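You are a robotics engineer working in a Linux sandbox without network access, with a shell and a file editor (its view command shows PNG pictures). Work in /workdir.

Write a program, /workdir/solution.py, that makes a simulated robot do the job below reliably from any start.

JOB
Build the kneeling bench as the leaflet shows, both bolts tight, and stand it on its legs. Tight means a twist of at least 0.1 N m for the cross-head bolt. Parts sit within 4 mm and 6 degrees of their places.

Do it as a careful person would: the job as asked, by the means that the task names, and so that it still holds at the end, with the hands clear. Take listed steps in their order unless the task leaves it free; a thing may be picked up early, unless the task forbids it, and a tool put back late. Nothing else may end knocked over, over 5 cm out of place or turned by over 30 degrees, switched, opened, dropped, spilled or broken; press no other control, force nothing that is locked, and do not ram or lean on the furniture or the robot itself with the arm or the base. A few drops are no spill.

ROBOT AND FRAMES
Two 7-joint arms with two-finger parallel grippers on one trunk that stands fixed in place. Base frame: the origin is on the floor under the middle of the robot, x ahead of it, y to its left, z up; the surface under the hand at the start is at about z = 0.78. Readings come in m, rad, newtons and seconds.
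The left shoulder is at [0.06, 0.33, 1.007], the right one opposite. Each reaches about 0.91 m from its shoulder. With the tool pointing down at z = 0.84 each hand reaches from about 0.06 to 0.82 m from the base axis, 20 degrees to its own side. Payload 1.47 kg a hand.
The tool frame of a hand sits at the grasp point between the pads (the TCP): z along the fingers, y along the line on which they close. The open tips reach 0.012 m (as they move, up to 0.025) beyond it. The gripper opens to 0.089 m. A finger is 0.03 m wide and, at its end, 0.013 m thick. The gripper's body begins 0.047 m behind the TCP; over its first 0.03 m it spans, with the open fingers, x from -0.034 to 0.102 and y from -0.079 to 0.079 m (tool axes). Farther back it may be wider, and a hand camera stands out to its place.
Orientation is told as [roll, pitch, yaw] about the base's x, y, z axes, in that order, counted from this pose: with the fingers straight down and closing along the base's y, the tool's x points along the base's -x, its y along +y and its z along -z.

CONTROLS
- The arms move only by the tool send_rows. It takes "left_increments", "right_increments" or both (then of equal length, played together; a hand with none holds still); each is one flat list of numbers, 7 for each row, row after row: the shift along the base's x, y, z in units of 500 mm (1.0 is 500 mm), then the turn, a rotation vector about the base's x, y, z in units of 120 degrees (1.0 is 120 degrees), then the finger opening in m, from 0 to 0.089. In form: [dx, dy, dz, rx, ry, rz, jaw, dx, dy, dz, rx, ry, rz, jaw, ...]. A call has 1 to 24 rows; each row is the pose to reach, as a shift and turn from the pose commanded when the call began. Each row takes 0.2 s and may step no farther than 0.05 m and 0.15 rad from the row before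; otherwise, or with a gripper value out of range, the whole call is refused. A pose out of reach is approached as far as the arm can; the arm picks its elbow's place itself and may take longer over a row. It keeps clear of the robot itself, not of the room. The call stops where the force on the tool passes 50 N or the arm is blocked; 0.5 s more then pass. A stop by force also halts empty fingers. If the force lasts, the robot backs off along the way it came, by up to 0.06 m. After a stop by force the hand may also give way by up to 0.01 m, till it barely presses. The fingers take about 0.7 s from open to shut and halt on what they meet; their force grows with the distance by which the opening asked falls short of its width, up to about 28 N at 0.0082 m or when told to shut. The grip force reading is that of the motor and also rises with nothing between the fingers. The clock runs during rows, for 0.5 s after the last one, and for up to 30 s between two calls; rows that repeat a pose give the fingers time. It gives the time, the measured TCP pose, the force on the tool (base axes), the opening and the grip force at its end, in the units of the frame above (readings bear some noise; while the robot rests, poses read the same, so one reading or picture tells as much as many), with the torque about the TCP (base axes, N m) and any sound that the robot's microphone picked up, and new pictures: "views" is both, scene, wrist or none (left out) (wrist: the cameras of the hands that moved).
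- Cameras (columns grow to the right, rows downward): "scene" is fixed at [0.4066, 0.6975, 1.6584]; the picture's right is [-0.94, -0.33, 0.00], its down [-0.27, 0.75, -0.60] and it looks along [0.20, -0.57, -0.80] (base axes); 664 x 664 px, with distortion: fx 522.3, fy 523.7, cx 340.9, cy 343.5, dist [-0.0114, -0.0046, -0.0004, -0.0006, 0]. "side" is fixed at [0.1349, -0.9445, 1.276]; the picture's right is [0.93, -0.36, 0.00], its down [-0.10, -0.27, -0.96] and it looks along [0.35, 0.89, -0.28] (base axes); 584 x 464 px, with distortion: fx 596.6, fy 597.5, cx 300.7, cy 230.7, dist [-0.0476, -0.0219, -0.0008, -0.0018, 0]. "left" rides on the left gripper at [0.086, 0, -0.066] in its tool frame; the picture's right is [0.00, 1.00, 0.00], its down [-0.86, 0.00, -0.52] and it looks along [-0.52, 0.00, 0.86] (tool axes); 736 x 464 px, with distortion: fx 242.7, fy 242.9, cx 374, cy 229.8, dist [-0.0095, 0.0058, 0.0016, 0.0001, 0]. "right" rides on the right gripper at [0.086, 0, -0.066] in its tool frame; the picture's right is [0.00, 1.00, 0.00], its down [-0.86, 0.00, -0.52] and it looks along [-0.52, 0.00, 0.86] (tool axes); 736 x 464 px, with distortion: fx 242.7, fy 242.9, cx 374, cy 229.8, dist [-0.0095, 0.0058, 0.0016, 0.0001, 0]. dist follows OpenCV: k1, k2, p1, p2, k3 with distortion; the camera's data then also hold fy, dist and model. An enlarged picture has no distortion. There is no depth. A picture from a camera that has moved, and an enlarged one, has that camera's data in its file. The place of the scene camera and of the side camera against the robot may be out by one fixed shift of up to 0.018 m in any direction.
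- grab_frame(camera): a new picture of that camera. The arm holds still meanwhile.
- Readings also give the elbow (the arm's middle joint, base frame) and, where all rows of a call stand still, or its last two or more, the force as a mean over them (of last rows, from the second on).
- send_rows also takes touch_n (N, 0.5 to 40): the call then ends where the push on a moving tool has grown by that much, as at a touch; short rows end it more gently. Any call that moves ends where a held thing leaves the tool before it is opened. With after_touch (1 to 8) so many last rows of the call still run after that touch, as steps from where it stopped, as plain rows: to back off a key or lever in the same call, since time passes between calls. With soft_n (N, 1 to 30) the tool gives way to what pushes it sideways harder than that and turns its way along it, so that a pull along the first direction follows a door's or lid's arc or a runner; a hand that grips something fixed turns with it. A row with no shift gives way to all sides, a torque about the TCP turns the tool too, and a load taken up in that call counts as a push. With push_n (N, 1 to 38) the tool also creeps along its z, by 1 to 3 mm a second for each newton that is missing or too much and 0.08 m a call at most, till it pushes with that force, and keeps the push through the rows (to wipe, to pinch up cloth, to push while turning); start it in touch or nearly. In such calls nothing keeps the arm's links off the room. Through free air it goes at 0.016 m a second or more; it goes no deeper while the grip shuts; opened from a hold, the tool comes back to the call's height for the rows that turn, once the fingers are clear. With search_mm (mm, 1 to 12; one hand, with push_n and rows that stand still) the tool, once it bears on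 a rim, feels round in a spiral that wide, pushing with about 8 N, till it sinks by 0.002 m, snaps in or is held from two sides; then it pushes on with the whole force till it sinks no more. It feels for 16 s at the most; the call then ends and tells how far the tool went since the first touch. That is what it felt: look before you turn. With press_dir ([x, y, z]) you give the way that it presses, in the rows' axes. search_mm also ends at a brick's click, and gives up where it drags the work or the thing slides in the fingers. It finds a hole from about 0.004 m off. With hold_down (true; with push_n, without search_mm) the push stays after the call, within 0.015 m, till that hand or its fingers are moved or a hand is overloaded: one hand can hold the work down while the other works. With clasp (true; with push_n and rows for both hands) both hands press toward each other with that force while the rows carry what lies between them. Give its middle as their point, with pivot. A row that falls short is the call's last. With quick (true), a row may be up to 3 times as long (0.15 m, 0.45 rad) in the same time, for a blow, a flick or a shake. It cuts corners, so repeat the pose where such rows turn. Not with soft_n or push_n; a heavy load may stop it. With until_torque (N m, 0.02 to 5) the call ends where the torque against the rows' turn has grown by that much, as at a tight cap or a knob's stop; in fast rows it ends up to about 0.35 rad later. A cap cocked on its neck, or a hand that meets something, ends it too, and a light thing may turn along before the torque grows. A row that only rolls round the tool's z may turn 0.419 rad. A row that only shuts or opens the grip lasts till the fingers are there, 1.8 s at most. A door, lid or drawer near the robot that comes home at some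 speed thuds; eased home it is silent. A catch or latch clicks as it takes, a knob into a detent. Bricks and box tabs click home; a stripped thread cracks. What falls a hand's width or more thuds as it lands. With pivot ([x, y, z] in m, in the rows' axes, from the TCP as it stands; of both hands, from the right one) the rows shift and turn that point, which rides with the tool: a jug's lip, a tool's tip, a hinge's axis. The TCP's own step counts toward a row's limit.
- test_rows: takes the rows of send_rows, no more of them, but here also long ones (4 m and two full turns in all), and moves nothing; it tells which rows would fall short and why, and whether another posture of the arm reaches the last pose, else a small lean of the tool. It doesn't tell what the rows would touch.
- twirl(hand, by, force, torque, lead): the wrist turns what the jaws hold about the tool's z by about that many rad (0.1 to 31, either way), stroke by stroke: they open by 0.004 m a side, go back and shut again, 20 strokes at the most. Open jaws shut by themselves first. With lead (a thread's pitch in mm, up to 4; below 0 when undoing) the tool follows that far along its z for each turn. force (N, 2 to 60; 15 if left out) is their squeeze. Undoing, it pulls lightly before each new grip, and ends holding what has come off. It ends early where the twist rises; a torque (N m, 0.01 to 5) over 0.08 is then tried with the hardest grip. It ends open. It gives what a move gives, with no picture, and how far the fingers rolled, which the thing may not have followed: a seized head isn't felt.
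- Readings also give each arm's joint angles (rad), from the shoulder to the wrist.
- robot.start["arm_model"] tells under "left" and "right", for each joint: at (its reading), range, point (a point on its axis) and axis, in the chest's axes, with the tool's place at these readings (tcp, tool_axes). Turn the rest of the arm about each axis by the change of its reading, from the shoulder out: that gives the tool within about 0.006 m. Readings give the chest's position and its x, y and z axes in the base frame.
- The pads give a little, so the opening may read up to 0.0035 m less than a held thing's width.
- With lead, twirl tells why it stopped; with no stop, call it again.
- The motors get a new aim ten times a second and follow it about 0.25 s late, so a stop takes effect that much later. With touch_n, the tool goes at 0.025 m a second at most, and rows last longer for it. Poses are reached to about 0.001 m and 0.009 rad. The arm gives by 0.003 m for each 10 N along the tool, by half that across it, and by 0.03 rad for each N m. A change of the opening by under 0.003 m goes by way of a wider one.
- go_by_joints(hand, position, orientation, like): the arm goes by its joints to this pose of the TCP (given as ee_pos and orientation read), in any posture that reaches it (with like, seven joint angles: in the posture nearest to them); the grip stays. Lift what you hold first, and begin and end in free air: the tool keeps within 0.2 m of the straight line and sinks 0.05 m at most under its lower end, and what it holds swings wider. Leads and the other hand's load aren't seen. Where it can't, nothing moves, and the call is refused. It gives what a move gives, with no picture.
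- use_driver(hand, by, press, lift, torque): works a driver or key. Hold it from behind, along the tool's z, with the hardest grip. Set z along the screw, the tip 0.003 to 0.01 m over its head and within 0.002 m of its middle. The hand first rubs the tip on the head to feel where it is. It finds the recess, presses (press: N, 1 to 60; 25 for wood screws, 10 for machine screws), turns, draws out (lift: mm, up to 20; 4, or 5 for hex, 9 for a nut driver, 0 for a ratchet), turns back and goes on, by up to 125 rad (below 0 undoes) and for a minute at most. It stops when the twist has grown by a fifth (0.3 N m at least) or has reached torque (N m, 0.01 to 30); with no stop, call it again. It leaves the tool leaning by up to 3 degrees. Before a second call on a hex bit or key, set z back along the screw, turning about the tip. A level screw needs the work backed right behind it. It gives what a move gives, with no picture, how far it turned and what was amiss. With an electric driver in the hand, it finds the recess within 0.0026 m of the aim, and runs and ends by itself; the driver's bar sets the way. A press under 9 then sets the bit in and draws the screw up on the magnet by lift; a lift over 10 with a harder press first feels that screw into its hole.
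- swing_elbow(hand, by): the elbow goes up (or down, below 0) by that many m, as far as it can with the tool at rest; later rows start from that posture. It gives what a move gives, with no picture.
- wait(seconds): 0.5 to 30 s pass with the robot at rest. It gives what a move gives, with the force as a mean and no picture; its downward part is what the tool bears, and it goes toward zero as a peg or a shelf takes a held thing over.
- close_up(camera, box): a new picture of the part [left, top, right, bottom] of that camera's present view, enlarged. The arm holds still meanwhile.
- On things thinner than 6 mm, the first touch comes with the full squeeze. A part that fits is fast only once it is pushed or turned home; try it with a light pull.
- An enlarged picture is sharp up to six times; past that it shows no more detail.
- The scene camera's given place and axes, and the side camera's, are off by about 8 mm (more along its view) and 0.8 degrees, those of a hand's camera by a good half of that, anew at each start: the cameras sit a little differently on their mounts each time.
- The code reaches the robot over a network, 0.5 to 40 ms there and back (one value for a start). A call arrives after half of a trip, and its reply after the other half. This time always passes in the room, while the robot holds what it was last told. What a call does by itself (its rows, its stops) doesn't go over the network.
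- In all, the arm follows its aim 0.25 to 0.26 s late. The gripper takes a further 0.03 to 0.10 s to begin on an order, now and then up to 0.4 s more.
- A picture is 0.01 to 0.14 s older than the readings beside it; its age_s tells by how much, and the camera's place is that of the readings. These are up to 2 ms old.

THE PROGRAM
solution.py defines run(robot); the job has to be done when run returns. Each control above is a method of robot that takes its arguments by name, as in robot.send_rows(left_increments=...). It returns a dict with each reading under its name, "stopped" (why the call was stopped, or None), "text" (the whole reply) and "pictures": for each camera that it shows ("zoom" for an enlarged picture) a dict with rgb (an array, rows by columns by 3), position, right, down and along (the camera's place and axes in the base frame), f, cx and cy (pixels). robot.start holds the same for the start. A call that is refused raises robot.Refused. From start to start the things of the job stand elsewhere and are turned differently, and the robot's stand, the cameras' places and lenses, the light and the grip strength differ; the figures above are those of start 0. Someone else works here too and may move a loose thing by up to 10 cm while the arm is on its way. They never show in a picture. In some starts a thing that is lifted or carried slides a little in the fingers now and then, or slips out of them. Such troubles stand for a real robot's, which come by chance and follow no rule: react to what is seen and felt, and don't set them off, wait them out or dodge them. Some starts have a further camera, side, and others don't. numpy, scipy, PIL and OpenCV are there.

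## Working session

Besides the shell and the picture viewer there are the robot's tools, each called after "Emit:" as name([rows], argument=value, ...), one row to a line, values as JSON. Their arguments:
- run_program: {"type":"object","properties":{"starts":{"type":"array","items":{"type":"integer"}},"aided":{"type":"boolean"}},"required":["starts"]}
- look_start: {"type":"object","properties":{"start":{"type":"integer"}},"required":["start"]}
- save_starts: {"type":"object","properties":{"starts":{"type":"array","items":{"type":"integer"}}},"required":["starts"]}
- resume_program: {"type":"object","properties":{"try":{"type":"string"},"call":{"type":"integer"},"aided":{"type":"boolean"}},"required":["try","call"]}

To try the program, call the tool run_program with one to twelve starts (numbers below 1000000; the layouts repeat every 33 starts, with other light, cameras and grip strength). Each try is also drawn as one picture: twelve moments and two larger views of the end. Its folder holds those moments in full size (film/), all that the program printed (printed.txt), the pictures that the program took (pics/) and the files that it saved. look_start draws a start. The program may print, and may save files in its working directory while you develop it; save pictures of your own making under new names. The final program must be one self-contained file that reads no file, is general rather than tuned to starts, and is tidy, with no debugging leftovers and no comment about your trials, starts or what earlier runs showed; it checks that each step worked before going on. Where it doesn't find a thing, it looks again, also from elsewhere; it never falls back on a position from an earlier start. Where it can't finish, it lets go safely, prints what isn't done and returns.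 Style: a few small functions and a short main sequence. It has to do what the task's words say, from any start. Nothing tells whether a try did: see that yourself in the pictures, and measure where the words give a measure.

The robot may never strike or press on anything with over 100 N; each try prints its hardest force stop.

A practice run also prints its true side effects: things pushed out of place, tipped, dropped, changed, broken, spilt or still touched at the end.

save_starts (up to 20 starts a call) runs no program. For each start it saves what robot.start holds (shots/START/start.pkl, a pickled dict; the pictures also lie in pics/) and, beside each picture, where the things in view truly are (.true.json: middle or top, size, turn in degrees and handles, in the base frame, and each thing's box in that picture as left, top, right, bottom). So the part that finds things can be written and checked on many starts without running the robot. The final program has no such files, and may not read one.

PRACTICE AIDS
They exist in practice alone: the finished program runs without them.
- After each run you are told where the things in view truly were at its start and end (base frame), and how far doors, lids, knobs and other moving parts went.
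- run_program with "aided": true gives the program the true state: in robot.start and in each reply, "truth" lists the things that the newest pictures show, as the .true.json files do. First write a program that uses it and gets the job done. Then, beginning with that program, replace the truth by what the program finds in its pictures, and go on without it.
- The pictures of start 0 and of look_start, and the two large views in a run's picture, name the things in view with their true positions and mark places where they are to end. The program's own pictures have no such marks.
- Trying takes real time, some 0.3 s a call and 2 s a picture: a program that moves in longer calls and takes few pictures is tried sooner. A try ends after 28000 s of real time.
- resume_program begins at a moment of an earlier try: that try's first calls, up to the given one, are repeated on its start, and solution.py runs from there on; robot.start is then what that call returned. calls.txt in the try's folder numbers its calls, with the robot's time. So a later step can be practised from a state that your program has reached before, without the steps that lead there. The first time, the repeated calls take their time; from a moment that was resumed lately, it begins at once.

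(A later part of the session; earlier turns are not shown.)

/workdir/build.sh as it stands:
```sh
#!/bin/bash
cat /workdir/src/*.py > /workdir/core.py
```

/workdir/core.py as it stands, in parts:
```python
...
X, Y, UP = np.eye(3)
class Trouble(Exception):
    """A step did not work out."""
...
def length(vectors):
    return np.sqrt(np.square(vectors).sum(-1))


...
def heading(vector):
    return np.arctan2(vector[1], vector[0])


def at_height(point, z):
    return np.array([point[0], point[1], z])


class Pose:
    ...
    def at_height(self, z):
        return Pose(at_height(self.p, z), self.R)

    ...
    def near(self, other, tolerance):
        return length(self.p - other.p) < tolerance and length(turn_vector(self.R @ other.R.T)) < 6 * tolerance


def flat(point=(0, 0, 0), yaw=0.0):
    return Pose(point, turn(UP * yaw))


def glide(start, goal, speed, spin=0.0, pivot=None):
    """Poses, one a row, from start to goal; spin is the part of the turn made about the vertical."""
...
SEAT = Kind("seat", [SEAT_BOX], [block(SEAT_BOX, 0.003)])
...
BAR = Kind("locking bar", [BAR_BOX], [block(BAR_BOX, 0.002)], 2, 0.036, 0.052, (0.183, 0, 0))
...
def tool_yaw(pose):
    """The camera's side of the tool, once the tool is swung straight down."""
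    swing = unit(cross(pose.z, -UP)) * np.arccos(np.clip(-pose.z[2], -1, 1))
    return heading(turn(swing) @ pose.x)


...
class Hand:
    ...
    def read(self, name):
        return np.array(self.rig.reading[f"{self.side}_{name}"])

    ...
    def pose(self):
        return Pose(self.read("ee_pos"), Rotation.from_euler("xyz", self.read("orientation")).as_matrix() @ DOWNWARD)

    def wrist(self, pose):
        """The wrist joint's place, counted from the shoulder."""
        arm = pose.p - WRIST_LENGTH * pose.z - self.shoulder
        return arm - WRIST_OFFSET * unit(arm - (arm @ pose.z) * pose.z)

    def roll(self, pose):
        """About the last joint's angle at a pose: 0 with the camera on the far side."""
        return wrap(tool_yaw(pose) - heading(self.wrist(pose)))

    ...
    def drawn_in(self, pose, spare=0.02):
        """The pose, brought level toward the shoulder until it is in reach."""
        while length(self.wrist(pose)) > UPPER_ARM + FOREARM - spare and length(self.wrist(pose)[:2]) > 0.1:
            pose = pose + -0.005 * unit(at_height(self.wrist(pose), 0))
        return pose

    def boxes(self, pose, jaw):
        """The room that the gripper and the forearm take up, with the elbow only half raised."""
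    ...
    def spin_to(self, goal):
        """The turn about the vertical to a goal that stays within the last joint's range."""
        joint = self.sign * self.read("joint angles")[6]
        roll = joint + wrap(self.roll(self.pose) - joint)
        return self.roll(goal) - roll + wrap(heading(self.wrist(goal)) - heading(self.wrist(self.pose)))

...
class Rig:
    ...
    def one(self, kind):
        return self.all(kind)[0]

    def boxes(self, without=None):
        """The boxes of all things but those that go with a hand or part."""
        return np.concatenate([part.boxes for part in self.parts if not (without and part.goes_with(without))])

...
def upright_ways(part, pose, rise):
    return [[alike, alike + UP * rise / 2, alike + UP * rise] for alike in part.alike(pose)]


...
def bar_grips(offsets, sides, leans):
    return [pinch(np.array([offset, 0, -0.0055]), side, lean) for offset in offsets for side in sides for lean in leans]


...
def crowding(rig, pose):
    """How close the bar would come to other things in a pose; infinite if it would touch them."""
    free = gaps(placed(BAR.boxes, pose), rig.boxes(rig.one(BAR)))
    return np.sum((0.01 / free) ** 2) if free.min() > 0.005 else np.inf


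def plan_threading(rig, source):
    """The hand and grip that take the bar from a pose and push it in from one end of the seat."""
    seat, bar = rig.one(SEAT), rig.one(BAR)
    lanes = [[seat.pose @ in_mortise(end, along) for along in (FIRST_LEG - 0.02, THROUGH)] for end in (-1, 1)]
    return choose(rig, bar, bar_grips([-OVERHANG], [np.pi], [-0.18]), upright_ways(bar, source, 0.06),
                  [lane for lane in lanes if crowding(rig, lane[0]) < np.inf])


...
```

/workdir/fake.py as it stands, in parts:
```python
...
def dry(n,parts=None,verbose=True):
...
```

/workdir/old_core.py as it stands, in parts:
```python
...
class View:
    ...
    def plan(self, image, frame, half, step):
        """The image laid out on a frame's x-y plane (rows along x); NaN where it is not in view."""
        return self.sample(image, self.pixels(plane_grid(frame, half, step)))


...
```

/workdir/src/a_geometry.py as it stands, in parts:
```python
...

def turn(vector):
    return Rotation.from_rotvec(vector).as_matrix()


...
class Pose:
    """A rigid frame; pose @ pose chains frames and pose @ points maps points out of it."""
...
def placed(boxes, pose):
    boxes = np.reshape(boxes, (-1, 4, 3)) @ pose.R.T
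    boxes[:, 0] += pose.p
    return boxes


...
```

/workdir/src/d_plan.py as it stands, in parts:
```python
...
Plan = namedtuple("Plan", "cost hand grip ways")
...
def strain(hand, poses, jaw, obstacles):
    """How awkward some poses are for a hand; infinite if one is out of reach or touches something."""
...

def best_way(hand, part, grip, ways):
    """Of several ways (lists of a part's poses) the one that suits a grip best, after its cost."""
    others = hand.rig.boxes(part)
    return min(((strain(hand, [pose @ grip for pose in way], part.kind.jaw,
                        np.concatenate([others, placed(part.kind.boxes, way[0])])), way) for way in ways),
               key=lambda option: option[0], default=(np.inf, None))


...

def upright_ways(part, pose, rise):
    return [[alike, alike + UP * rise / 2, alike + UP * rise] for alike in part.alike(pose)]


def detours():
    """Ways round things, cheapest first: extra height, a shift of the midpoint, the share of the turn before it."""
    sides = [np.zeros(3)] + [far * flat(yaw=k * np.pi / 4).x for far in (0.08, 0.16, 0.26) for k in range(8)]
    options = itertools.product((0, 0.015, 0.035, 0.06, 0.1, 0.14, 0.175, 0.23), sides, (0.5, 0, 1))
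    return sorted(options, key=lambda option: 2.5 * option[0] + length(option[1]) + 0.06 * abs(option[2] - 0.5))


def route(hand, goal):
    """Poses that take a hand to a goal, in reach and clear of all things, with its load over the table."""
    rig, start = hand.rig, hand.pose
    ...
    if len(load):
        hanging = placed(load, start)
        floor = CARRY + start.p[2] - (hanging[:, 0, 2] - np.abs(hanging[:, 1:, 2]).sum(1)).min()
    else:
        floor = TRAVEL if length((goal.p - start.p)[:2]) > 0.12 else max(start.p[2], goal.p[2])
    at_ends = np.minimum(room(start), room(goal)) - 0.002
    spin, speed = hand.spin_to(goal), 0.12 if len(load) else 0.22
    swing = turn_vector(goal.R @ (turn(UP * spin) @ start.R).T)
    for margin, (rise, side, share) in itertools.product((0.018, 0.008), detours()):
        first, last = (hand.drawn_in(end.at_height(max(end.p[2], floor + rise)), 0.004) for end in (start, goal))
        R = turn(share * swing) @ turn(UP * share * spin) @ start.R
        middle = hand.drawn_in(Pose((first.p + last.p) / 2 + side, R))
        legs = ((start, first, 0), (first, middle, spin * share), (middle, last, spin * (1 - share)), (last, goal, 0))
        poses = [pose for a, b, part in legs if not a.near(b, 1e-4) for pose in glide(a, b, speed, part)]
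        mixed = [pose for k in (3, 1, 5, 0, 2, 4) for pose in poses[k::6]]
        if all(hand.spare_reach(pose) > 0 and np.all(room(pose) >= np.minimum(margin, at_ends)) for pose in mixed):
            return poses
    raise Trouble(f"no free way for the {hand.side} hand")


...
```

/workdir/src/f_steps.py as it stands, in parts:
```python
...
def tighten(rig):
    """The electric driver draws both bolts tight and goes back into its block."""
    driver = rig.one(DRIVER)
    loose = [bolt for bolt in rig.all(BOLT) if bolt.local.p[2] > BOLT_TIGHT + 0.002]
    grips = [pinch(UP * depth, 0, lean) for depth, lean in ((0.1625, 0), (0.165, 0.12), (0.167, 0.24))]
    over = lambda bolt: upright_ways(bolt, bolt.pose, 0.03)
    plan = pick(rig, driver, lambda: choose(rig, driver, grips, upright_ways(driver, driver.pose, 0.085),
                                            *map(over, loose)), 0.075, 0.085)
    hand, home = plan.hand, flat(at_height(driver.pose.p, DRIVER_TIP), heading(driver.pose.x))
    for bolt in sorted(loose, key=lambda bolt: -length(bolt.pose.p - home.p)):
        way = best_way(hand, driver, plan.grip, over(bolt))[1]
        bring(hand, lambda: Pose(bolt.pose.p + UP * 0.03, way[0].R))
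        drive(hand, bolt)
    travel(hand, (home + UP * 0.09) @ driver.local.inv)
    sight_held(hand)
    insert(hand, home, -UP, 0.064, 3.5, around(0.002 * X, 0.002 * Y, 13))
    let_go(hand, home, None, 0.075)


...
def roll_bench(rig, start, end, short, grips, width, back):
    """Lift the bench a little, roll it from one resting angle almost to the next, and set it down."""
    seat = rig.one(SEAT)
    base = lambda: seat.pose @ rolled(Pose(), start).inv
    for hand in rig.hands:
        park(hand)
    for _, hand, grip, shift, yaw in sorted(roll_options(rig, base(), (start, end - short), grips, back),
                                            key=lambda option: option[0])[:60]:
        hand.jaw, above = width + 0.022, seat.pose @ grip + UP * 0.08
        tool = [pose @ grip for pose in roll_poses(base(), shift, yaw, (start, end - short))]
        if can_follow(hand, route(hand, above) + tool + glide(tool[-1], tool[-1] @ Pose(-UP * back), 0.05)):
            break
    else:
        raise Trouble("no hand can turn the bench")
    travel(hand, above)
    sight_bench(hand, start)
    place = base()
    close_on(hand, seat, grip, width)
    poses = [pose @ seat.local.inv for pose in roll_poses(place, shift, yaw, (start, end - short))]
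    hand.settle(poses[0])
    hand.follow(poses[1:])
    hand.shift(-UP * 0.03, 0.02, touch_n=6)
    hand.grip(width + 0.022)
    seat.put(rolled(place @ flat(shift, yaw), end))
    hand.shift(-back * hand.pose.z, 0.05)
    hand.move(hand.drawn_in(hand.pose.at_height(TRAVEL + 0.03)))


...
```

```bash
cd /workdir; cat fake.py spy.py stubs.py mont.py; nproc; free -g
```

```text
"""kinematic dry run of the planner on saved layouts"""
import sys,pickle,time,traceback
import numpy as np, core
from core import *
from lay import things
from scipy.spatial.transform import Rotation as Ro
def from_truth(t):
    n=t['name']; c=np.array(t['centre']); y=np.radians(t.get('yaw',0))
    if n=='bench seat':
        y=y if np.sin(y)>0 else y+np.pi
        return Part(SEAT,flat(at_height(c,SEAT_TOP),y))
    if n=='bench leg': return Part(LEG,flat(at_height(c,LEG_FOOT),y+np.pi))
    if n=='locking bar': return Part(BAR,flat(at_height(c,TABLE+.009),y))
    if n=='cross-head bolt': return Part(BOLT,flat(at_height(c,TABLE+.039),0))
    if n=='electric cross screwdriver': return Part(DRIVER,flat(at_height(c,DRIVER_TIP),y))
    if n=='cross screwdriver': return Part(HAND_DRIVER,flat(at_height(c,DRIVER_TIP),y))
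    if n=='tool block': return Part(TOOL_BLOCK,flat(at_height(c,TABLE),y))
    if n=='leg holder': return Part(HOLDER,flat(at_height(c,TABLE),y))
def complete(parts):
    k=lambda K:[p for p in parts if p.kind is K]
    seat=k(SEAT)[0].pose
    if not k(DRIVER): parts+= [Part(DRIVER,(seat@flat([.36,0,0])).at_height(DRIVER_TIP)),Part(HAND_DRIVER,(seat@flat([.36,-.083,0])).at_height(DRIVER_TIP))]
    if not k(TOOL_BLOCK):
        a,b=k(DRIVER)[0].pose.p,k(HAND_DRIVER)[0].pose.p; parts.append(Part(TOOL_BLOCK,flat(at_height((a+b)/2,TABLE),heading(b-a))))
    if not k(HOLDER):
        a,b=sorted(k(LEG),key=lambda l:-(l.pose.p@seat.x)); d=unit(b.pose.p-a.pose.p); parts.append(Part(HOLDER,flat(at_height(a.pose.p+.06*d,TABLE),heading(d))))
    return parts
class Fake:
    def __init__(s,n):
        s.start=pickle.load(open(f'shots/{n}/start.pkl','rb')); s.r=dict(s.start); s.t=0; s.calls=0; s.trace=[]
    def send_rows(s,touch_n=None,push_n=None,press_dir=None,**kw):
        for h in s.rig.hands:
            inc=kw.get(h.side+'_increments')
            if inc is None: continue
            inc=np.reshape(inc,(-1,7)); assert len(inc)<=24
            P=h.pose; prev=P
            for r in inc:
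                Q=Pose(P.p+r[:3]*.5,turn(r[3:6]*np.radians(120))@P.R)
                assert length(Q.p-prev.p)<=.05 and length(turn_vector(Q.R@prev.R.T))<=.15,('step',length(Q.p-prev.p)); prev=Q
                assert h.spare_reach(Q)>-.003,('reach',h.side,Q.p)
                s.trace.append((h.side,Q))
            s.r=dict(s.r); s.r[h.side+'_ee_pos']=list(Q.p); s.r[h.side+'_orientation']=list(Ro.from_matrix(Q.R@DOWNWARD).as_euler('xyz'))
            s.r[h.side+'_opening']=r[6] if r[6]>0 else s.width
            q=list(s.r[h.side+'_joint angles']); q[6]=h.sign*h.roll(Q); s.r[h.side+'_joint angles']=q
            s.t+=len(inc)*.2+.5; s.calls+=1
        s.r['stopped']=None
        return s.r
    def test_rows(s,**kw): return {'text':'every row is in reach'}
def dry(n,parts=None,verbose=True):
    f=Fake(n); rig=Rig(f); f.rig=rig; out=[]
    rig.parts+=parts or complete([p for p in map(from_truth,{(t['name'],tuple(np.round(t['centre'],2))):t for t in things(n)}.values()) if p])
    for name in 'sight sight_held sight_seat confirm sight_bar sight_bench'.split(): setattr(core,name,lambda *a:None)
    core.is_tight=lambda *a:True
    def close_on(hand,part,grip,width):
        f.width=width; P=part.pose@grip
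        out.append(f"{part.kind.name[:3]}:{hand.side[0]} ln{np.arccos(min(1,-P.z[2])):.2f} r{hand.roll(P):.1f} s{hand.spare_reach(P)*1000:.0f}")
        old(hand,part,grip,width)
    old=dry.close_on; core.close_on=close_on
    t=time.time(); rig.front=rig.one(SEAT).pose
    try:
        for h in rig.hands: h.move(h.drawn_in(h.pose.at_height(max(h.pose.p[2],1.1))))
        for name,step in STEPS[1:]: step(rig)
        res='ok'
    except Exception as e:
        res='FAIL '+repr(e)+(traceback.format_exc()[-600:] if not isinstance(e,Trouble) else '')
    if verbose: print(n,res,f't={f.t:.0f} calls={f.calls} cpu={time.time()-t:.0f}',' | '.join(out),flush=True)
    return res
dry.close_on=core.close_on
if __name__=='__main__':
    for n in map(int,sys.argv[1:]): dry(n)
"""development wrapper: logs calls, keeps the truth, records what the perception saw"""
import os,sys,pickle,time,copy,traceback
import numpy as np, cv2
import core
from core import *
np.set_printoptions(precision=4,suppress=True,linewidth=220)
LOG=open('log.txt','w') if '/runs/' in os.getcwd() else sys.stdout
NAMES={'seat':'bench seat','leg':'bench leg','locking bar':'locking bar','bolt':'cross-head bolt','electric driver':'electric cross screwdriver'}
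CENTRE={'seat':[0,0,-.01],'leg':[0,0,.087],'locking bar':[0,0,0],'bolt':[0,0,-.0195],'electric driver':[0,0,.153]}
class Spy:
    def __init__(s,robot):
        s._r=robot; s.start=robot.start; s.truth=robot.start.get('truth',[]); s.all=list(s.truth); s.n=0; s.t=0; s.Refused=robot.Refused; s.views=[]; s.k=0
    def __getattr__(s,name):
        f=getattr(s._r,name)
        def call(**kw):
            r=f(**kw); s.n+=1; s.t=r.get('time_s',s.t)
            if r.get('pictures'): s.truth=r.get('truth',[]); s.all+=s.truth
            if name=='send_rows':
                h='left' if 'left_increments' in kw else 'right'
                ex=[l[:150] for l in r['text'].split('\n') if not l.startswith(('left_','right_','chest','time_s','left joints','right joints','stops so far','truth'))]
                ex=[l.replace("the force on the tool changed by as much as was asked",'touch')[:60] if 'as much as was' in l else l for l in ex]
                if ex or 'push_n' in kw or 'touch_n' in kw:
                    log('    ',h[0],{k:v for k,v in kw.items() if 'incr' not in k and k!='press_dir'},r[h+'_ee_pos'],'F',r.get(h+'_mean force',r[h+'_force']),'M',r[h+'_moment'],'jaw',r[h+'_opening'],*ex)
            if name=='test_rows' and 'every row' not in r['text']: log('     test',r['text'][:170].replace('\n',' '))
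            return r
        return call
SPY=None
def log(*a): print(f'{SPY.n:3d} {SPY.t:5.1f}' if SPY else '',*a,file=LOG,flush=True)
def true_of(part,truth=None):
    c=part.pose@CENTRE[part.kind.name]
    T=[t for t in (SPY.truth if truth is None else truth) if t['name']==NAMES[part.kind.name]]
    return min(T,key=lambda t:length(np.array(t['centre'])-c),default=None)
def err(part):
    t=true_of(part)
    return 'unseen' if t is None else f"err {np.round((part.pose@CENTRE[part.kind.name]-t['centre'])*1000,1)} yaw {np.degrees(heading(part.pose.x)):.1f}/{t['yaw']} tilt {np.degrees(np.arccos(min(1,part.pose.z[2]))):.1f}/{t['tilt']}"
def state(rig):
    idx=lambda c: None if c is None else c.side if isinstance(c,Hand) else rig.parts.index(c)
    return dict(parts=[(p.kind.name,p.local.p,p.local.R,idx(p.carrier)) for p in rig.parts],
                reading={k:v for k,v in rig.reading.items() if k not in('pictures','truth','text','arm_model')},
                hands={h.side:(h.fix.copy(),h.jaw) for h in rig.hands},front=(rig.front.p,rig.front.R) if hasattr(rig,'front') else None)
def pack(v):
    d=dict(v.__dict__); d={k:d[k] for k in('rgb','mounted','f','centre','dist','size','camera')}
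    d['rgb']=cv2.imencode('.png',d['rgb'],[cv2.IMWRITE_PNG_COMPRESSION,1])[1]
    for k in('mounted','camera'): d[k]=(d[k].p,d[k].R)
    return d
def record(kind,rig,hand,part,views,before=None,truth=None,**extra):
    os.makedirs('rec',exist_ok=True); SPY.k+=1
    pickle.dump(dict(kind=kind,side=hand and hand.side,part=part and rig.parts.index(part),views=[pack(v) for v in views],state=before or state(rig),after=state(rig),truth=SPY.truth if truth is None else truth,**extra),
                open(f"rec/{SPY.k:03d}_{kind}_{part.kind.name.split()[-1] if part else ''}.pkl",'wb'))
def trace(*names):
    for name in names:
        def wrap_(f,name=name):
            def g(*a,**k):
                try: return f(*a,**k)
                finally: log(name,*[x.side if isinstance(x,Hand) else x.kind.name for x in a if isinstance(x,(Hand,Part))],*[f'{x.pose.p} lean {np.arccos(min(1,-x.pose.z[2])):.2f} roll {x.roll(x.pose):.1f} q7 {x.read("joint angles")[6]:.1f} jaw {x.opening}' for x in a[:1] if isinstance(x,Hand)])
            return g
        setattr(core,name,wrap_(getattr(core,name)))
def run(robot):
    global SPY
    SPY=Spy(robot); t=time.time()
    try: core.run(SPY); log('END')
    except Exception as e:
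        log('FAIL',traceback.format_exc()[-900:]); print('FAIL',repr(e),[f.name for f in traceback.extract_tb(e.__traceback__)][2:])
    print(f'sim {SPY.t:.0f} real {time.time()-t:.0f}')
KINDS={k.name:k for k in vars(core).values() if isinstance(k,Kind)}
def set_state(rig,st):
    rig.parts=[Part(KINDS[n],Pose(p,R)) for n,p,R,c in st['parts']]
    for part,(n,p,R,c) in zip(rig.parts,st['parts']):
        part.carrier=None if c is None else rig.hands[c=='right'] if isinstance(c,str) else rig.parts[c]
    for h in rig.hands: h.fix,h.jaw=st['hands'][h.side]
    if st.get('front'): rig.front=Pose(*st['front'])
def resume(robot,rec):
    global SPY
    import glob
    start=dict(robot.start)
    if 'left_ee_pos' not in start: start=dict(robot.wait(seconds=.5))
    start['pictures']={c:robot.grab_frame(camera=c)['pictures'][c] for c in('left','right')}
    SPY=Spy(robot); SPY.start=start; rig=Rig(SPY)
    set_state(rig,pickle.load(open(glob.glob('/workdir/runs/'+rec+'*')[0],'rb'))['after'])
    return rig
import spy,core
from spy import *
from fake import from_truth,complete
def corners(part): return np.concatenate([b[0]+np.array(list(itertools.product((-1,1),repeat=3)))@b[1:] for b in part.boxes])
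def both(hand,part,m=.02):
    v=[hand.look()]; T=list(spy.SPY.truth)
    if part.kind in (BOLT,): v.append(hand.look(corners(part),m))
    elif part.kind is DRIVER: v.append(hand.look([part.pose.p,part.pose@[0,0,.09]],.025))
    elif part.kind is LEG and part.carrier is hand:
        c=corners(part); c=c[np.argsort(c[:,2])[:4]]; v.append(hand.look(c[np.argsort(-(c@hand.pose.x))[:2]],.025))
    spy.SPY.truth=T+spy.SPY.truth
    return v
def find_seat(rig):
    views=[];T=[]
    for cam in rig.robot.start['pictures']:
        views.append(rig.hands[cam=='right'].look() if cam in SHOULDERS else View(rig.robot.grab_frame(camera=cam)['pictures'][cam])); T+=spy.SPY.truth
    rig.parts.append(from_truth([t for t in spy.SPY.all if t['name']=='bench seat'][-1]))
    record('find_seat',rig,None,None,views,truth=T,cams=list(rig.robot.start['pictures']))
old_cal=core.calibrate
def calibrate(hand):
    seen=[]; ol=hand.look
    def look(*a): seen.append(ol(*a)); return seen[-1]
    hand.look=look; b=state(hand.rig); r,n=old_cal(hand); del hand.look
    log('cal',hand.side,n,r.x,'rms',np.sqrt(np.mean(r.fun[:2*n]**2)).round(2),err(hand.rig.one(SEAT))); record('cal',hand.rig,hand,None,seen,b)
def survey(rig,views):
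    T={}
    for t in spy.SPY.all[::-1]:
        if sum(1 for k in T if k[0]==t['name'])<(2 if t['name'] in('bench leg','cross-head bolt') else 1) and all(k[0]!=t['name'] or length(np.array(k[1])-t['centre'])>.012 for k in T): T[(t['name'],tuple(t['centre']))]=t
    new=[p for p in map(from_truth,T.values()) if p and p.kind is not SEAT]
    rig.parts=complete(rig.parts+new); log('survey',[(p.kind.name,p.pose.p[:2].tolist()) for p in rig.parts[2:]],[(t['name'],t['centre']) for t in T.values() if 'mat' in t['name'] or 'leaf' in t['name']])
    fixed=[View(rig.robot.grab_frame(camera=c)['pictures'][c]) for c in('scene',)]
    record('survey',rig,None,None,views+fixed,truth=list(T.values()))
def sight(hand,part):
    b=state(hand.rig); v=both(hand,part); log('sight',part.kind.name,err(part)); t=true_of(part)
    if t is None or length(part.pose@CENTRE[part.kind.name]-t['centre'])>.04:
        hand.rig.robot.grab_frame(camera='scene'); t=true_of(part) or t
    d=t['centre']-part.pose@CENTRE[part.kind.name]
    if length(d)>.004: log('MOVED',part.kind.name,d,t); print('moved',part.kind.name,np.round(d,3),t['tilt'])
    if not part.carrier:
        per=2*np.pi/part.kind.turns; dy=0 if part.kind is BOLT else (np.radians(t['yaw'])+(np.pi if part.kind is LEG else 0)-heading(part.pose.x)+per/2)%per-per/2
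        if length(d)>.0015: part.put(flat(part.pose.p+d*[1,1,0],heading(part.pose.x)+dy))
    record('sight',hand.rig,hand,part,v,b)
def sight_held(hand):
    part=hand.held; b=state(hand.rig); v=both(hand,part,.008); log('held',part.kind.name,err(part),'jaw',hand.opening); t=true_of(part)
    d=t['centre']-part.pose@CENTRE[part.kind.name] if t else np.zeros(3)
    if .0008<length(d)<=.002: part.put(part.pose+(d@hand.pose.x)*hand.pose.x,hand)
    if length(d)>.002:
        log('SLID',d,t); print('slid',part.kind.name,np.round(d,3),t['tilt']); part.put(part.pose+d,hand)
    record('held',hand.rig,hand,part,v,b)
    if length(d)>.04 or t is None: raise Trouble('lost')
def sight_seat(hand):
    seat=hand.rig.one(SEAT); b=state(hand.rig); v=[hand.look()]; log('seat',err(seat)); t=true_of(seat)
    if t and length(t['centre']-seat.pose@[0,0,-.01])>.002: print('seat moved',err(seat)); log('MOVED seat'); seat.put(from_truth(t).pose)
    record('seat',hand.rig,hand,seat,v,b)
def overview(hand):
    seat=hand.rig.one(SEAT); travel(hand,lookout(hand,seat.pose.p,1.03,0,.3)); v=[hand.look()]; T=spy.SPY.truth
    v.append(hand.look(seat.pose@(INSERTS+UP*.03),.03)); spy.SPY.truth=T
    return v
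def confirm(hand,part):
    b=state(hand.rig); v=both(hand,part); log('confirm',part.kind.name,err(part)); record('confirm',hand.rig,hand,part,v,b)
def sight_bar(hand):
    bar=hand.rig.one(BAR); v=overview(hand); b=state(hand.rig); log('bar',err(bar)); t=true_of(bar); d=t['centre']-bar.pose.p
    if length(d)>.0014: bar.put(bar.pose+(d@bar.pose.x)*bar.pose.x,bar.carrier)
    record('bar',hand.rig,hand,bar,v,b)
def sight_bench(hand,angle):
    seat=hand.rig.one(SEAT); b=state(hand.rig); v=[hand.look()]; log('bench',err(seat)); t=true_of(seat); d=t['centre']-seat.pose@[0,0,-.01]
    if length(d)>.002: seat.put(seat.pose+d*[1,1,0])
    record('bench',hand.rig,hand,seat,v,b,angle=angle)
def is_tight(hand,bolt):
    b=state(hand.rig); v=[hand.look(bolt.pose.p,.02)]; t=true_of(bolt); log('tight?',t['centre'],t['foot_top_z'],t['yaw']); record('tight',hand.rig,hand,bolt,v,b)
    if t['foot_top_z'][1]<.8335: bolt.put(bolt.pose.at_height(SEAT_TOP+BOLT_TIGHT),bolt.carrier); return True
for n in 'find_seat calibrate survey sight sight_held sight_seat confirm sight_bar sight_bench is_tight'.split(): setattr(core,n,globals()[n])
trace('close_on','let_go','insert','drive','roll_bench')
import sys,glob,cv2,numpy as np
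def mont(files,out='/workdir/pics/m.png',cols=3,w=600):
    ims=[]
    for f in files:
        im=cv2.imread(f) if isinstance(f,str) else f
        s=min(w/im.shape[1], w*464/736/im.shape[0]) if im.shape[1]>1.3*im.shape[0] else w/im.shape[1]
        im=cv2.resize(im,None,fx=s,fy=s,interpolation=cv2.INTER_AREA)
        if isinstance(f,str): cv2.putText(im,f.split('/')[-1][:-4],(4,16),0,.5,(0,255,255),1)
        ims.append(im)
    H=max(i.shape[0] for i in ims); rows=-(-len(ims)//cols)
    M=np.zeros((H*rows,w*cols,3),np.uint8)
    for k,i in enumerate(ims): M[k//cols*H:k//cols*H+i.shape[0],k%cols*w:k%cols*w+min(w,i.shape[1])]=i[:,:w]
    cv2.imwrite(out,M)
if __name__=='__main__':
    run=sorted(glob.glob(f'/workdir/runs/{sys.argv[1]}*'))[-1]
    fs=[sorted(glob.glob(f'{run}/pics/{int(n):03d}_*.png'))[0] for n in sys.argv[4:]]
    mont(fs,cols=int(sys.argv[2]),w=int(sys.argv[3]))
2
               total        used        free      shared  buff/cache   available
Mem:               3           0           3           0           0           3
Swap:              0           0           0
```

```bash
cd /workdir; ./build.sh; cat > dbg.py <<'E'
import fake,core,traceback
from core import *
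np.set_printoptions(precision=3,suppress=True,linewidth=200)
old=core.route
def route(hand,goal):
    try: return old(hand,goal)
    except Trouble:
        print(hand.side,'start',hand.pose.p,tool_yaw(hand.pose),'goal',goal.p,tool_yaw(goal),'spin',hand.spin_to(goal))
        b=hand.held
        print('bar',b.pose@[[-.183,0,0],[.183,0,0]],'to',(goal@b.local)@[[-.183,0,0],[.183,0,0]])
        for p in hand.rig.parts: print(p.kind.name,p.pose.p,heading(p.pose.x))
        raise
core.route=route
for n in (1,17): fake.dry(n)
E
python dbg.py; cat lay.py
```

```text
right start [ 0.173 -0.125  0.855] 2.6057029118347828 goal [ 0.325 -0.653  0.841] -1.5358897417550104 spin -4.141592653589793
bar [[ 0.106 -0.085  0.834]
 [ 0.42  -0.272  0.834]] to [[ 0.327 -0.732  0.82 ]
 [ 0.315 -0.366  0.82 ]]
table [0.   0.   0.78] 0.0
seat [ 0.308 -0.177  0.8  ] 1.6057029118347832
leg [ 0.314 -0.337  0.788] 1.6057029118347832
leg [ 0.302 -0.017  0.788] 1.6057029118347832
locking bar [ 0.263 -0.179  0.834] -0.5358897417550105
bolt [ 0.438 -0.012  0.819] 0.0
bolt [ 0.482 -0.262  0.819] 0.0
electric driver [0.352 0.173 0.786] 0.0
hand driver [0.435 0.175 0.786] 0.0
tool block [0.394 0.174 0.78 ] 0.0
leg holder [ 0.515 -0.135  0.78 ] -1.5882496193148399
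1 FAIL Trouble('no free way for the right hand') t=116 calls=49 cpu=13 leg:r ln0.00 r-0.5 s169 | leg:r ln0.00 r-0.4 s198 | loc:l ln0.00 r0.4 s135 | loc:r ln0.18 r1.3 s37
right start [ 0.196 -0.118  0.855] 2.4557029118347824 goal [ 0.339 -0.659  0.841] -1.5358897417550104 spin -3.9915926535897928
bar [[ 0.135 -0.069  0.834]
 [ 0.419 -0.3    0.834]] to [[ 0.341 -0.738  0.82 ]
 [ 0.329 -0.372  0.82 ]]
table [0.   0.   0.78] 0.0
seat [ 0.322 -0.183  0.8  ] 1.6057029118347832
leg [ 0.328 -0.343  0.788] 1.6057029118347832
leg [ 0.316 -0.023  0.788] 1.6057029118347832
locking bar [ 0.277 -0.185  0.834] -0.6858897417550105
bolt [0.562 0.039 0.819] 0.0
bolt [0.45  0.033 0.819] 0.0
electric driver [0.29  0.184 0.786] 0.15707963267948966
hand driver [0.372 0.198 0.786] 0.15707963267948966
leg holder [ 0.554 -0.199  0.78 ] -1.9722220547535925
tool block [0.332 0.192 0.78 ] 0.15707963267948966
17 FAIL Trouble('no free way for the right hand') t=116 calls=49 cpu=14 leg:r ln0.00 r-0.7 s143 | leg:r ln0.00 r-0.6 s186 | loc:l ln0.00 r0.5 s218 | loc:r ln0.18 r1.3 s57
import json,glob,sys,pickle
import numpy as np, cv2
def things(s):
    seen={}
    for f in glob.glob(f'shots/{s}/pics/*.true.json'):
        for t in json.load(open(f))['things']:
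            seen[(t['name'],tuple(t['centre']))]=t
    return list(seen.values())
if __name__=='__main__':
    tiles=[]
    for s in range(33):
        T=things(s)
        if not T: continue
        st=pickle.load(open(f'shots/{s}/start.pkl','rb'))
        im=np.full((330,450,3),255,np.uint8)
        P=lambda x,y:(int(270-y*330),int(325-x*330))
        for sy in (.33,-.33): cv2.circle(im,P(.06,sy),10,(0,0,0),2)
        for h in('left','right'): cv2.circle(im,P(*st[h+'_ee_pos'][:2]),4,(200,0,200),1)
        for t in T:
            c=t['centre']
            if 'size' in t:
                a=np.radians(t['yaw']); R=np.array([[np.cos(a),-np.sin(a)],[np.sin(a),np.cos(a)]])
                pts=[P(*(np.array(c[:2])+R@(np.array(t['size'][:2])/2*k))) for k in([1,1],[1,-1],[-1,-1],[-1,1])]
                col=(0,0,255) if 'electric' in t['name'] else (0,160,200) if 'screwdriver' in t['name'] else (255,0,0) if 'bolt' in t['name'] else (0,60,120)
                cv2.polylines(im,[np.array(pts)],True,col,1)
            elif 'mat' in t['name']: cv2.circle(im,P(*c[:2]),18,(0,160,0),1)
        cv2.putText(im,str(s)+(' side' if 'side' in st['pictures'] else ''),(5,20),0,.6,(0,0,0),1)
        cv2.rectangle(im,(0,0),(449,329),(128,128,128))
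        tiles.append(im)
        seat=[t for t in T if t['name']=='bench seat'][0]
        print(s, 'seat',seat['centre'][:2],seat['yaw'],'L',st['left_ee_pos'],'R',st['right_ee_pos'],'way',[t['now'] for t in T if 'way' in t['name']], [ (t['centre'],t['yaw']) for t in T if 'leaf' in t['name']])
    while len(tiles)%4: tiles.append(tiles[0]*0)
    cv2.imwrite('pics/lay.png',np.vstack([np.hstack(tiles[i:i+4]) for i in range(0,len(tiles),4)]))
```

```bash
cd /workdir; python - <<'E'
import re
s=open('src/d_plan.py').read()
a=s.index('def best_way'); b=s.index('def upright_ways')
s=s[:a]+'''def best_ways(hand, part, grip, stations, budget=np.inf):
    """One way (a list of the part's poses) from each station, such that a grip suits them all; after their cost."""
    others, chains = hand.rig.boxes(part), [(0.0, [], None)]
    for station in stations:
        longer = []
        for way in station:
            poses = [pose @ grip for pose in way]
            own = strain(hand, poses, part.kind.jaw, np.concatenate([others, placed(part.kind.boxes, way[0])]))
            yaw = hand.roll(poses[0]) + heading(hand.wrist(poses[0]))
            longer.append(min(((cost + own + (0.1 * (yaw - last) ** 2 if ways else 0), ways + [way], yaw)
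                               for cost, ways, last in chains), key=first))
        chains = [chain for chain in longer if chain[0] < budget]
        if not chains:
            return np.inf, None
    return min(chains, key=first)[:2]


def choose(rig, part, grips, *stations):
    """The hand and grip that serve best at all stations, each of which offers several ways."""
    best = Plan(np.inf, None, None, None)
    for (grip, cost), hand in itertools.product(sorted(grips, key=lambda grip: grip[1]), rig.hands):
        if cost < best.cost:
            extra, ways = best_ways(hand, part, grip, stations, best.cost - cost)
            if ways:
                best = Plan(cost + extra, hand, grip, ways)
    return best


'''+s[b:]
s=s.replace("first, last = (hand.drawn_in(end","over, onto = (hand.drawn_in(end").replace("Pose((first.p + last.p) / 2 + side, R))","Pose((over.p + onto.p) / 2 + side, R))").replace("legs = ((start, first, 0), (first, middle, spin * share), (middle, last, spin * (1 - share)), (last, goal, 0))","legs = ((start, over, 0), (over, middle, spin * share), (middle, onto, spin * (1 - share)), (onto, goal, 0))")
open('src/d_plan.py','w').write(s)
s=open('src/a_geometry.py').read()
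s=s.replace('''def turn(vector):''','''def first(items):
    return items[0]


def turn(vector):''',1)
open('src/a_geometry.py','w').write(s)
s=open('src/f_steps.py').read()
s=s.replace("way = best_way(hand, driver, plan.grip, over(bolt))[1]","way = best_ways(hand, driver, plan.grip, [over(bolt)])[1][0]")
s=s.replace("key=lambda option: option[0])[:60]","key=first)[:60]")
open('src/f_steps.py','w').write(s)
E
./build.sh; python dbg.py
```

```text
right start [ 0.173 -0.125  0.855] 2.6057029118347828 goal [ 0.325 -0.653  0.841] -1.5358897417550104 spin -4.141592653589793
bar [[ 0.106 -0.085  0.834]
 [ 0.42  -0.272  0.834]] to [[ 0.327 -0.732  0.82 ]
 [ 0.315 -0.366  0.82 ]]
table [0.   0.   0.78] 0.0
seat [ 0.308 -0.177  0.8  ] 1.6057029118347832
leg [ 0.314 -0.337  0.788] 1.6057029118347832
leg [ 0.302 -0.017  0.788] 1.6057029118347832
locking bar [ 0.263 -0.179  0.834] -0.5358897417550105
bolt [ 0.438 -0.012  0.819] 0.0
bolt [ 0.482 -0.262  0.819] 0.0
electric driver [0.352 0.173 0.786] 0.0
hand driver [0.435 0.175 0.786] 0.0
tool block [0.394 0.174 0.78 ] 0.0
leg holder [ 0.515 -0.135  0.78 ] -1.5882496193148399
1 FAIL Trouble('no free way for the right hand') t=116 calls=49 cpu=13 leg:r ln0.00 r-0.5 s169 | leg:r ln0.00 r-0.4 s198 | loc:l ln0.00 r0.4 s135 | loc:r ln0.18 r1.3 s37
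right start [ 0.196 -0.118  0.855] 2.4557029118347824 goal [ 0.339 -0.659  0.841] -1.5358897417550104 spin -3.9915926535897928
bar [[ 0.135 -0.069  0.834]
 [ 0.419 -0.3    0.834]] to [[ 0.341 -0.738  0.82 ]
 [ 0.329 -0.372  0.82 ]]
table [0.   0.   0.78] 0.0
seat [ 0.322 -0.183  0.8  ] 1.6057029118347832
leg [ 0.328 -0.343  0.788] 1.6057029118347832
leg [ 0.316 -0.023  0.788] 1.6057029118347832
locking bar [ 0.277 -0.185  0.834] -0.6858897417550105
bolt [0.562 0.039 0.819] 0.0
bolt [0.45  0.033 0.819] 0.0
electric driver [0.29  0.184 0.786] 0.15707963267948966
hand driver [0.372 0.198 0.786] 0.15707963267948966
leg holder [ 0.554 -0.199  0.78 ] -1.9722220547535925
tool block [0.332 0.192 0.78 ] 0.15707963267948966
17 FAIL Trouble('no free way for the right hand') t=114 calls=49 cpu=14 leg:r ln0.00 r-0.7 s143 | leg:r ln0.00 r2.5 s186 | loc:l ln0.00 r0.5 s218 | loc:r ln0.18 r1.3 s57
```

```bash
cd /workdir; cat > dbg2.py <<'E'
import fake,core,traceback
from core import *
np.set_printoptions(precision=3,suppress=True,linewidth=200)
def pb(rig):
    seat, bar = rig.one(SEAT), rig.one(BAR)
    print('bar',bar.pose.p,heading(bar.pose.x))
    grips = [(grip, cost + 30 * abs(grip.p[0])) for grip, cost in bar_grips((0, -0.04, -0.08), (0, np.pi), (0, 0.2, -0.2, 0.35))]
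    plan_to = lambda spot: choose(rig, bar, grips, upright_ways(bar, bar.pose, 0.06), upright_ways(bar, seat.pose @ spot, 0.05))
    for y in (0,.025,.045):
      for yaw in (.7,0.85, 1.0, 1.15,1.35, np.pi / 2, -1.3,-1.0):
        spot=flat([0,y,.009],yaw); p=plan_threading(rig, seat.pose @ spot)
        print(y,round(yaw,2),'crowd %.2f'%crowding(rig, seat.pose @ spot + UP * 0.012),'thread %.2f'%p.cost,p.ways and round(heading(p.ways[0][0].x),2),'to %.2f'%plan_to(spot).cost)
    raise Trouble('x')
core.pass_bar=pb
fake.dry(1)
E
python dbg2.py
```

```text
bar [0.596 0.088 0.789] -0.05235987755982989
0 0.7 crowd 1.33 thread inf None to 13.18
0 0.85 crowd 1.54 thread 9.40 2.46 to 13.16
0 1.0 crowd inf thread 10.51 -0.54 to 13.14
0 1.15 crowd inf thread 7.93 -0.39 to 13.14
0 1.35 crowd inf thread 7.76 2.96 to 13.14
0 1.57 crowd inf thread 5.29 -3.11 to 13.18
0 -1.3 crowd inf thread 12.14 -2.84 to 13.27
0 -1.0 crowd inf thread 9.81 -2.54 to 13.47
0.025 0.7 crowd 2.03 thread 11.36 -0.84 to 13.17
0.025 0.85 crowd 1.24 thread 7.77 -0.69 to 13.15
0.025 1.0 crowd 1.64 thread 6.29 -0.54 to 13.14
0.025 1.15 crowd inf thread 6.63 -0.39 to 13.14
0.025 1.35 crowd inf thread 8.68 2.96 to 13.15
0.025 1.57 crowd inf thread 5.72 -3.11 to 11.50
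0.025 -1.3 crowd inf thread 8.84 -2.84 to 13.29
0.025 -1.0 crowd inf thread 9.01 -2.54 to 13.50
0.045 0.7 crowd inf thread 6.70 -0.84 to 13.17
0.045 0.85 crowd 1.30 thread 5.71 -0.69 to 13.15
0.045 1.0 crowd 1.26 thread 5.61 -0.54 to 13.14
0.045 1.15 crowd inf thread 6.76 -0.39 to 11.71
0.045 1.35 crowd inf thread 8.63 2.96 to 10.96
0.045 1.57 crowd inf thread 8.69 -3.11 to 10.92
0.045 -1.3 crowd inf thread 8.79 -2.84 to 11.19
0.045 -1.0 crowd 1.80 thread 9.12 -2.54 to 13.53
1 FAIL Trouble('x') t=61 calls=28 cpu=10 leg:r ln0.00 r-0.5 s169 | leg:r ln0.00 r-0.4 s198
```

```bash
cd /workdir; python - <<'E'
s=open('src/d_plan.py').read()
a=s.index('def detours'); b=s.index('def route')
s=s[:a]+'''def detours():
    """Ways round things, cheapest first: extra height, a midpoint's shift, the turn's share on reaching and leaving it."""
    sides = [np.zeros(3)] + [far * flat(yaw=k * np.pi / 4).x for far in (0.08, 0.16, 0.26, 0.36) for k in range(8)]
    shares = {(0.5, 0.5): 0, (0, 0): 0.03, (1, 1): 0.03, (0, 1): 0.08}
    options = itertools.product((0, 0.015, 0.035, 0.06, 0.1, 0.14, 0.175, 0.23), sides, shares)
    return sorted(options, key=lambda option: 2.5 * option[0] + length(option[1]) + shares[option[2]])


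'''+s[b:]
a=s.index('    for margin, (rise'); b=s.index('        mixed =')
s=s[:a]+'''    for margin, (rise, side, shares) in itertools.product((0.018, 0.008), detours()):
        over, onto = (hand.drawn_in(end.at_height(max(end.p[2], floor + rise)), 0.004) for end in (start, goal))
        middle = [hand.drawn_in(Pose((over.p + onto.p) / 2 + side, turn(share * swing) @ turn(UP * share * spin) @ start.R))
                  for share in shares]
        stops, spins = [start, over, *middle, onto, goal], spin * np.diff([0, 0, *shares, 1, 1])
        poses = [pose for a, b, part in zip(stops, stops[1:], spins) if not a.near(b, 1e-4)
                 for pose in glide(a, b, speed, part)]
'''+s[b:]
open('src/d_plan.py','w').write(s)
E
./build.sh; (python fake.py 1 17 3 4 6 7 9 & python fake.py 10 12 13 14 16 18; wait) 2>&1 | cut -c1-330
```

```text
10 ok t=343 calls=152 cpu=23 leg:l ln0.00 r0.2 s67 | leg:l ln0.15 r0.4 s87 | loc:l ln0.20 r-0.0 s156 | loc:r ln0.18 r1.4 s168 | loc:r ln0.05 r0.8 s188 | loc:r ln0.00 r0.8 s163 | bol:l ln0.15 r-0.8 s74 | bol:l ln0.30 r0.3 s58 | ele:l ln0.00 r0.1 s209 | sea:r ln0.00 r0.8 s140 | sea:r ln0.10 r0.8 s91
1 ok t=378 calls=159 cpu=30 leg:r ln0.00 r-0.5 s169 | leg:r ln0.00 r-0.4 s198 | loc:l ln0.00 r0.4 s135 | loc:r ln0.18 r1.3 s37 | loc:r ln0.05 r1.3 s62 | loc:l ln0.00 r-0.4 s170 | bol:r ln0.00 r1.4 s220 | bol:r ln0.00 r0.9 s224 | ele:r ln0.00 r-1.0 s100 | sea:l ln0.00 r-0.4 s156 | sea:l ln0.10 r-0.5 s119
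12 ok t=354 calls=154 cpu=30 leg:l ln0.00 r0.0 s126 | leg:l ln0.00 r0.1 s121 | loc:l ln0.00 r0.1 s247 | loc:r ln0.18 r1.8 s189 | loc:r ln0.05 r0.7 s210 | loc:r ln0.00 r0.6 s239 | bol:r ln0.00 r-0.4 s127 | bol:r ln0.15 r-0.2 s80 | ele:l ln0.00 r0.2 s185 | sea:r ln0.00 r0.6 s245 | sea:r ln0.10 r0.7 s197
17 ok t=376 calls=159 cpu=33 leg:r ln0.00 r-0.7 s143 | leg:r ln0.00 r2.5 s186 | loc:l ln0.00 r0.5 s218 | loc:r ln0.18 r1.3 s57 | loc:r ln0.05 r1.3 s73 | loc:l ln0.00 r-0.5 s159 | bol:l ln0.00 r0.5 s139 | bol:r ln0.00 r-0.7 s186 | ele:r ln0.00 r-1.0 s117 | sea:l ln0.00 r-0.4 s144 | sea:l ln0.10 r-0.5 s107
13 ok t=351 calls=152 cpu=25 leg:l ln0.15 r-0.2 s103 | leg:l ln0.00 r-0.0 s67 | loc:l ln0.00 r0.4 s134 | loc:r ln0.18 r2.0 s221 | loc:r ln0.05 r0.8 s168 | loc:r ln0.00 r0.7 s141 | bol:l ln0.00 r0.0 s90 | bol:l ln0.00 r-0.2 s131 | ele:l ln0.00 r0.3 s212 | sea:r ln0.00 r0.7 s117 | sea:r ln0.27 r0.9 s117
3 ok t=359 calls=153 cpu=28 leg:l ln0.00 r0.2 s148 | leg:l ln0.00 r0.3 s131 | loc:l ln0.20 r0.1 s210 | loc:r ln0.18 r1.5 s220 | loc:r ln0.05 r0.9 s227 | loc:r ln0.00 r0.8 s250 | bol:l ln0.00 r-0.1 s56 | bol:l ln0.15 r0.1 s55 | ele:l ln0.00 r-0.7 s240 | sea:r ln0.00 r0.8 s238 | sea:r ln0.10 r0.9 s185
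14 ok t=379 calls=158 cpu=35 leg:l ln0.00 r0.6 s106 | leg:r ln0.00 r-0.5 s74 | loc:l ln0.20 r0.2 s208 | loc:r ln0.18 r1.5 s154 | loc:r ln0.05 r1.0 s163 | loc:l ln0.00 r-0.7 s236 | bol:l ln0.00 r0.6 s217 | bol:l ln0.45 r-1.6 s247 | ele:l ln0.00 r-0.6 s152 | sea:l ln0.00 r-0.7 s224 | sea:l ln0.10 r-0.8 s175
4 ok t=346 calls=153 cpu=25 leg:l ln0.15 r0.2 s61 | leg:l ln0.15 r0.3 s46 | loc:l ln0.20 r0.0 s71 | loc:r ln0.18 r1.4 s144 | loc:r ln0.05 r0.9 s160 | loc:r ln0.00 r0.8 s135 | bol:r ln0.15 r-0.5 s52 | bol:l ln0.00 r-1.5 s56 | ele:l ln0.00 r-0.3 s157 | sea:l ln0.00 r-1.1 s195 | sea:l ln0.10 r-1.2 s135
16 ok t=355 calls=152 cpu=29 leg:l ln0.15 r0.6 s95 | leg:l ln0.15 r-2.4 s54 | loc:l ln0.00 r-0.1 s121 | loc:r ln0.18 r2.0 s211 | loc:r ln0.05 r0.8 s160 | loc:r ln0.00 r0.7 s133 | bol:l ln0.00 r1.0 s58 | bol:l ln0.30 r0.1 s45 | ele:l ln0.00 r-0.6 s240 | sea:r ln0.00 r0.7 s109 | sea:r ln0.27 r0.8 s109
6 ok t=355 calls=154 cpu=28 leg:l ln0.00 r0.3 s160 | leg:l ln0.00 r0.5 s134 | loc:l ln0.20 r0.0 s172 | loc:r ln0.18 r1.4 s239 | loc:r ln0.05 r0.7 s233 | loc:r ln0.00 r0.7 s248 | bol:l ln0.00 r0.1 s127 | bol:r ln0.00 r0.7 s163 | ele:l ln0.00 r-0.3 s178 | sea:r ln0.00 r0.6 s222 | sea:r ln0.10 r0.7 s176
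7 ok t=347 calls=151 cpu=24 leg:l ln0.00 r-0.1 s74 | leg:l ln0.00 r-0.0 s79 | loc:l ln0.20 r-0.1 s164 | loc:r ln0.18 r2.0 s250 | loc:r ln0.05 r0.8 s194 | loc:r ln0.00 r0.8 s168 | bol:l ln0.00 r0.3 s106 | bol:l ln0.30 r0.1 s36 | ele:l ln0.00 r-0.0 s170 | sea:r ln0.00 r0.7 s145 | sea:r ln0.10 r0.8 s97
18 ok t=373 calls=159 cpu=30 leg:l ln0.00 r0.4 s92 | leg:r ln0.15 r2.5 s90 | loc:l ln0.20 r0.2 s214 | loc:r ln0.18 r1.7 s137 | loc:r ln0.05 r1.2 s191 | loc:l ln0.00 r-0.6 s214 | bol:r ln0.00 r1.2 s168 | bol:r ln0.15 r0.9 s55 | ele:l ln0.00 r0.3 s174 | sea:l ln0.00 r-0.6 s202 | sea:l ln0.10 r-0.7 s156
9 ok t=343 calls=152 cpu=25 leg:l ln0.00 r0.2 s99 | leg:l ln0.00 r0.3 s81 | loc:l ln0.20 r-1.2 s120 | loc:r ln0.18 r1.3 s155 | loc:r ln0.05 r0.8 s195 | loc:r ln0.00 r0.7 s168 | bol:r ln0.00 r-0.5 s83 | bol:l ln0.30 r2.4 s165 | ele:l ln0.00 r0.4 s234 | sea:r ln0.00 r0.7 s143 | sea:r ln0.10 r0.7 s97
```

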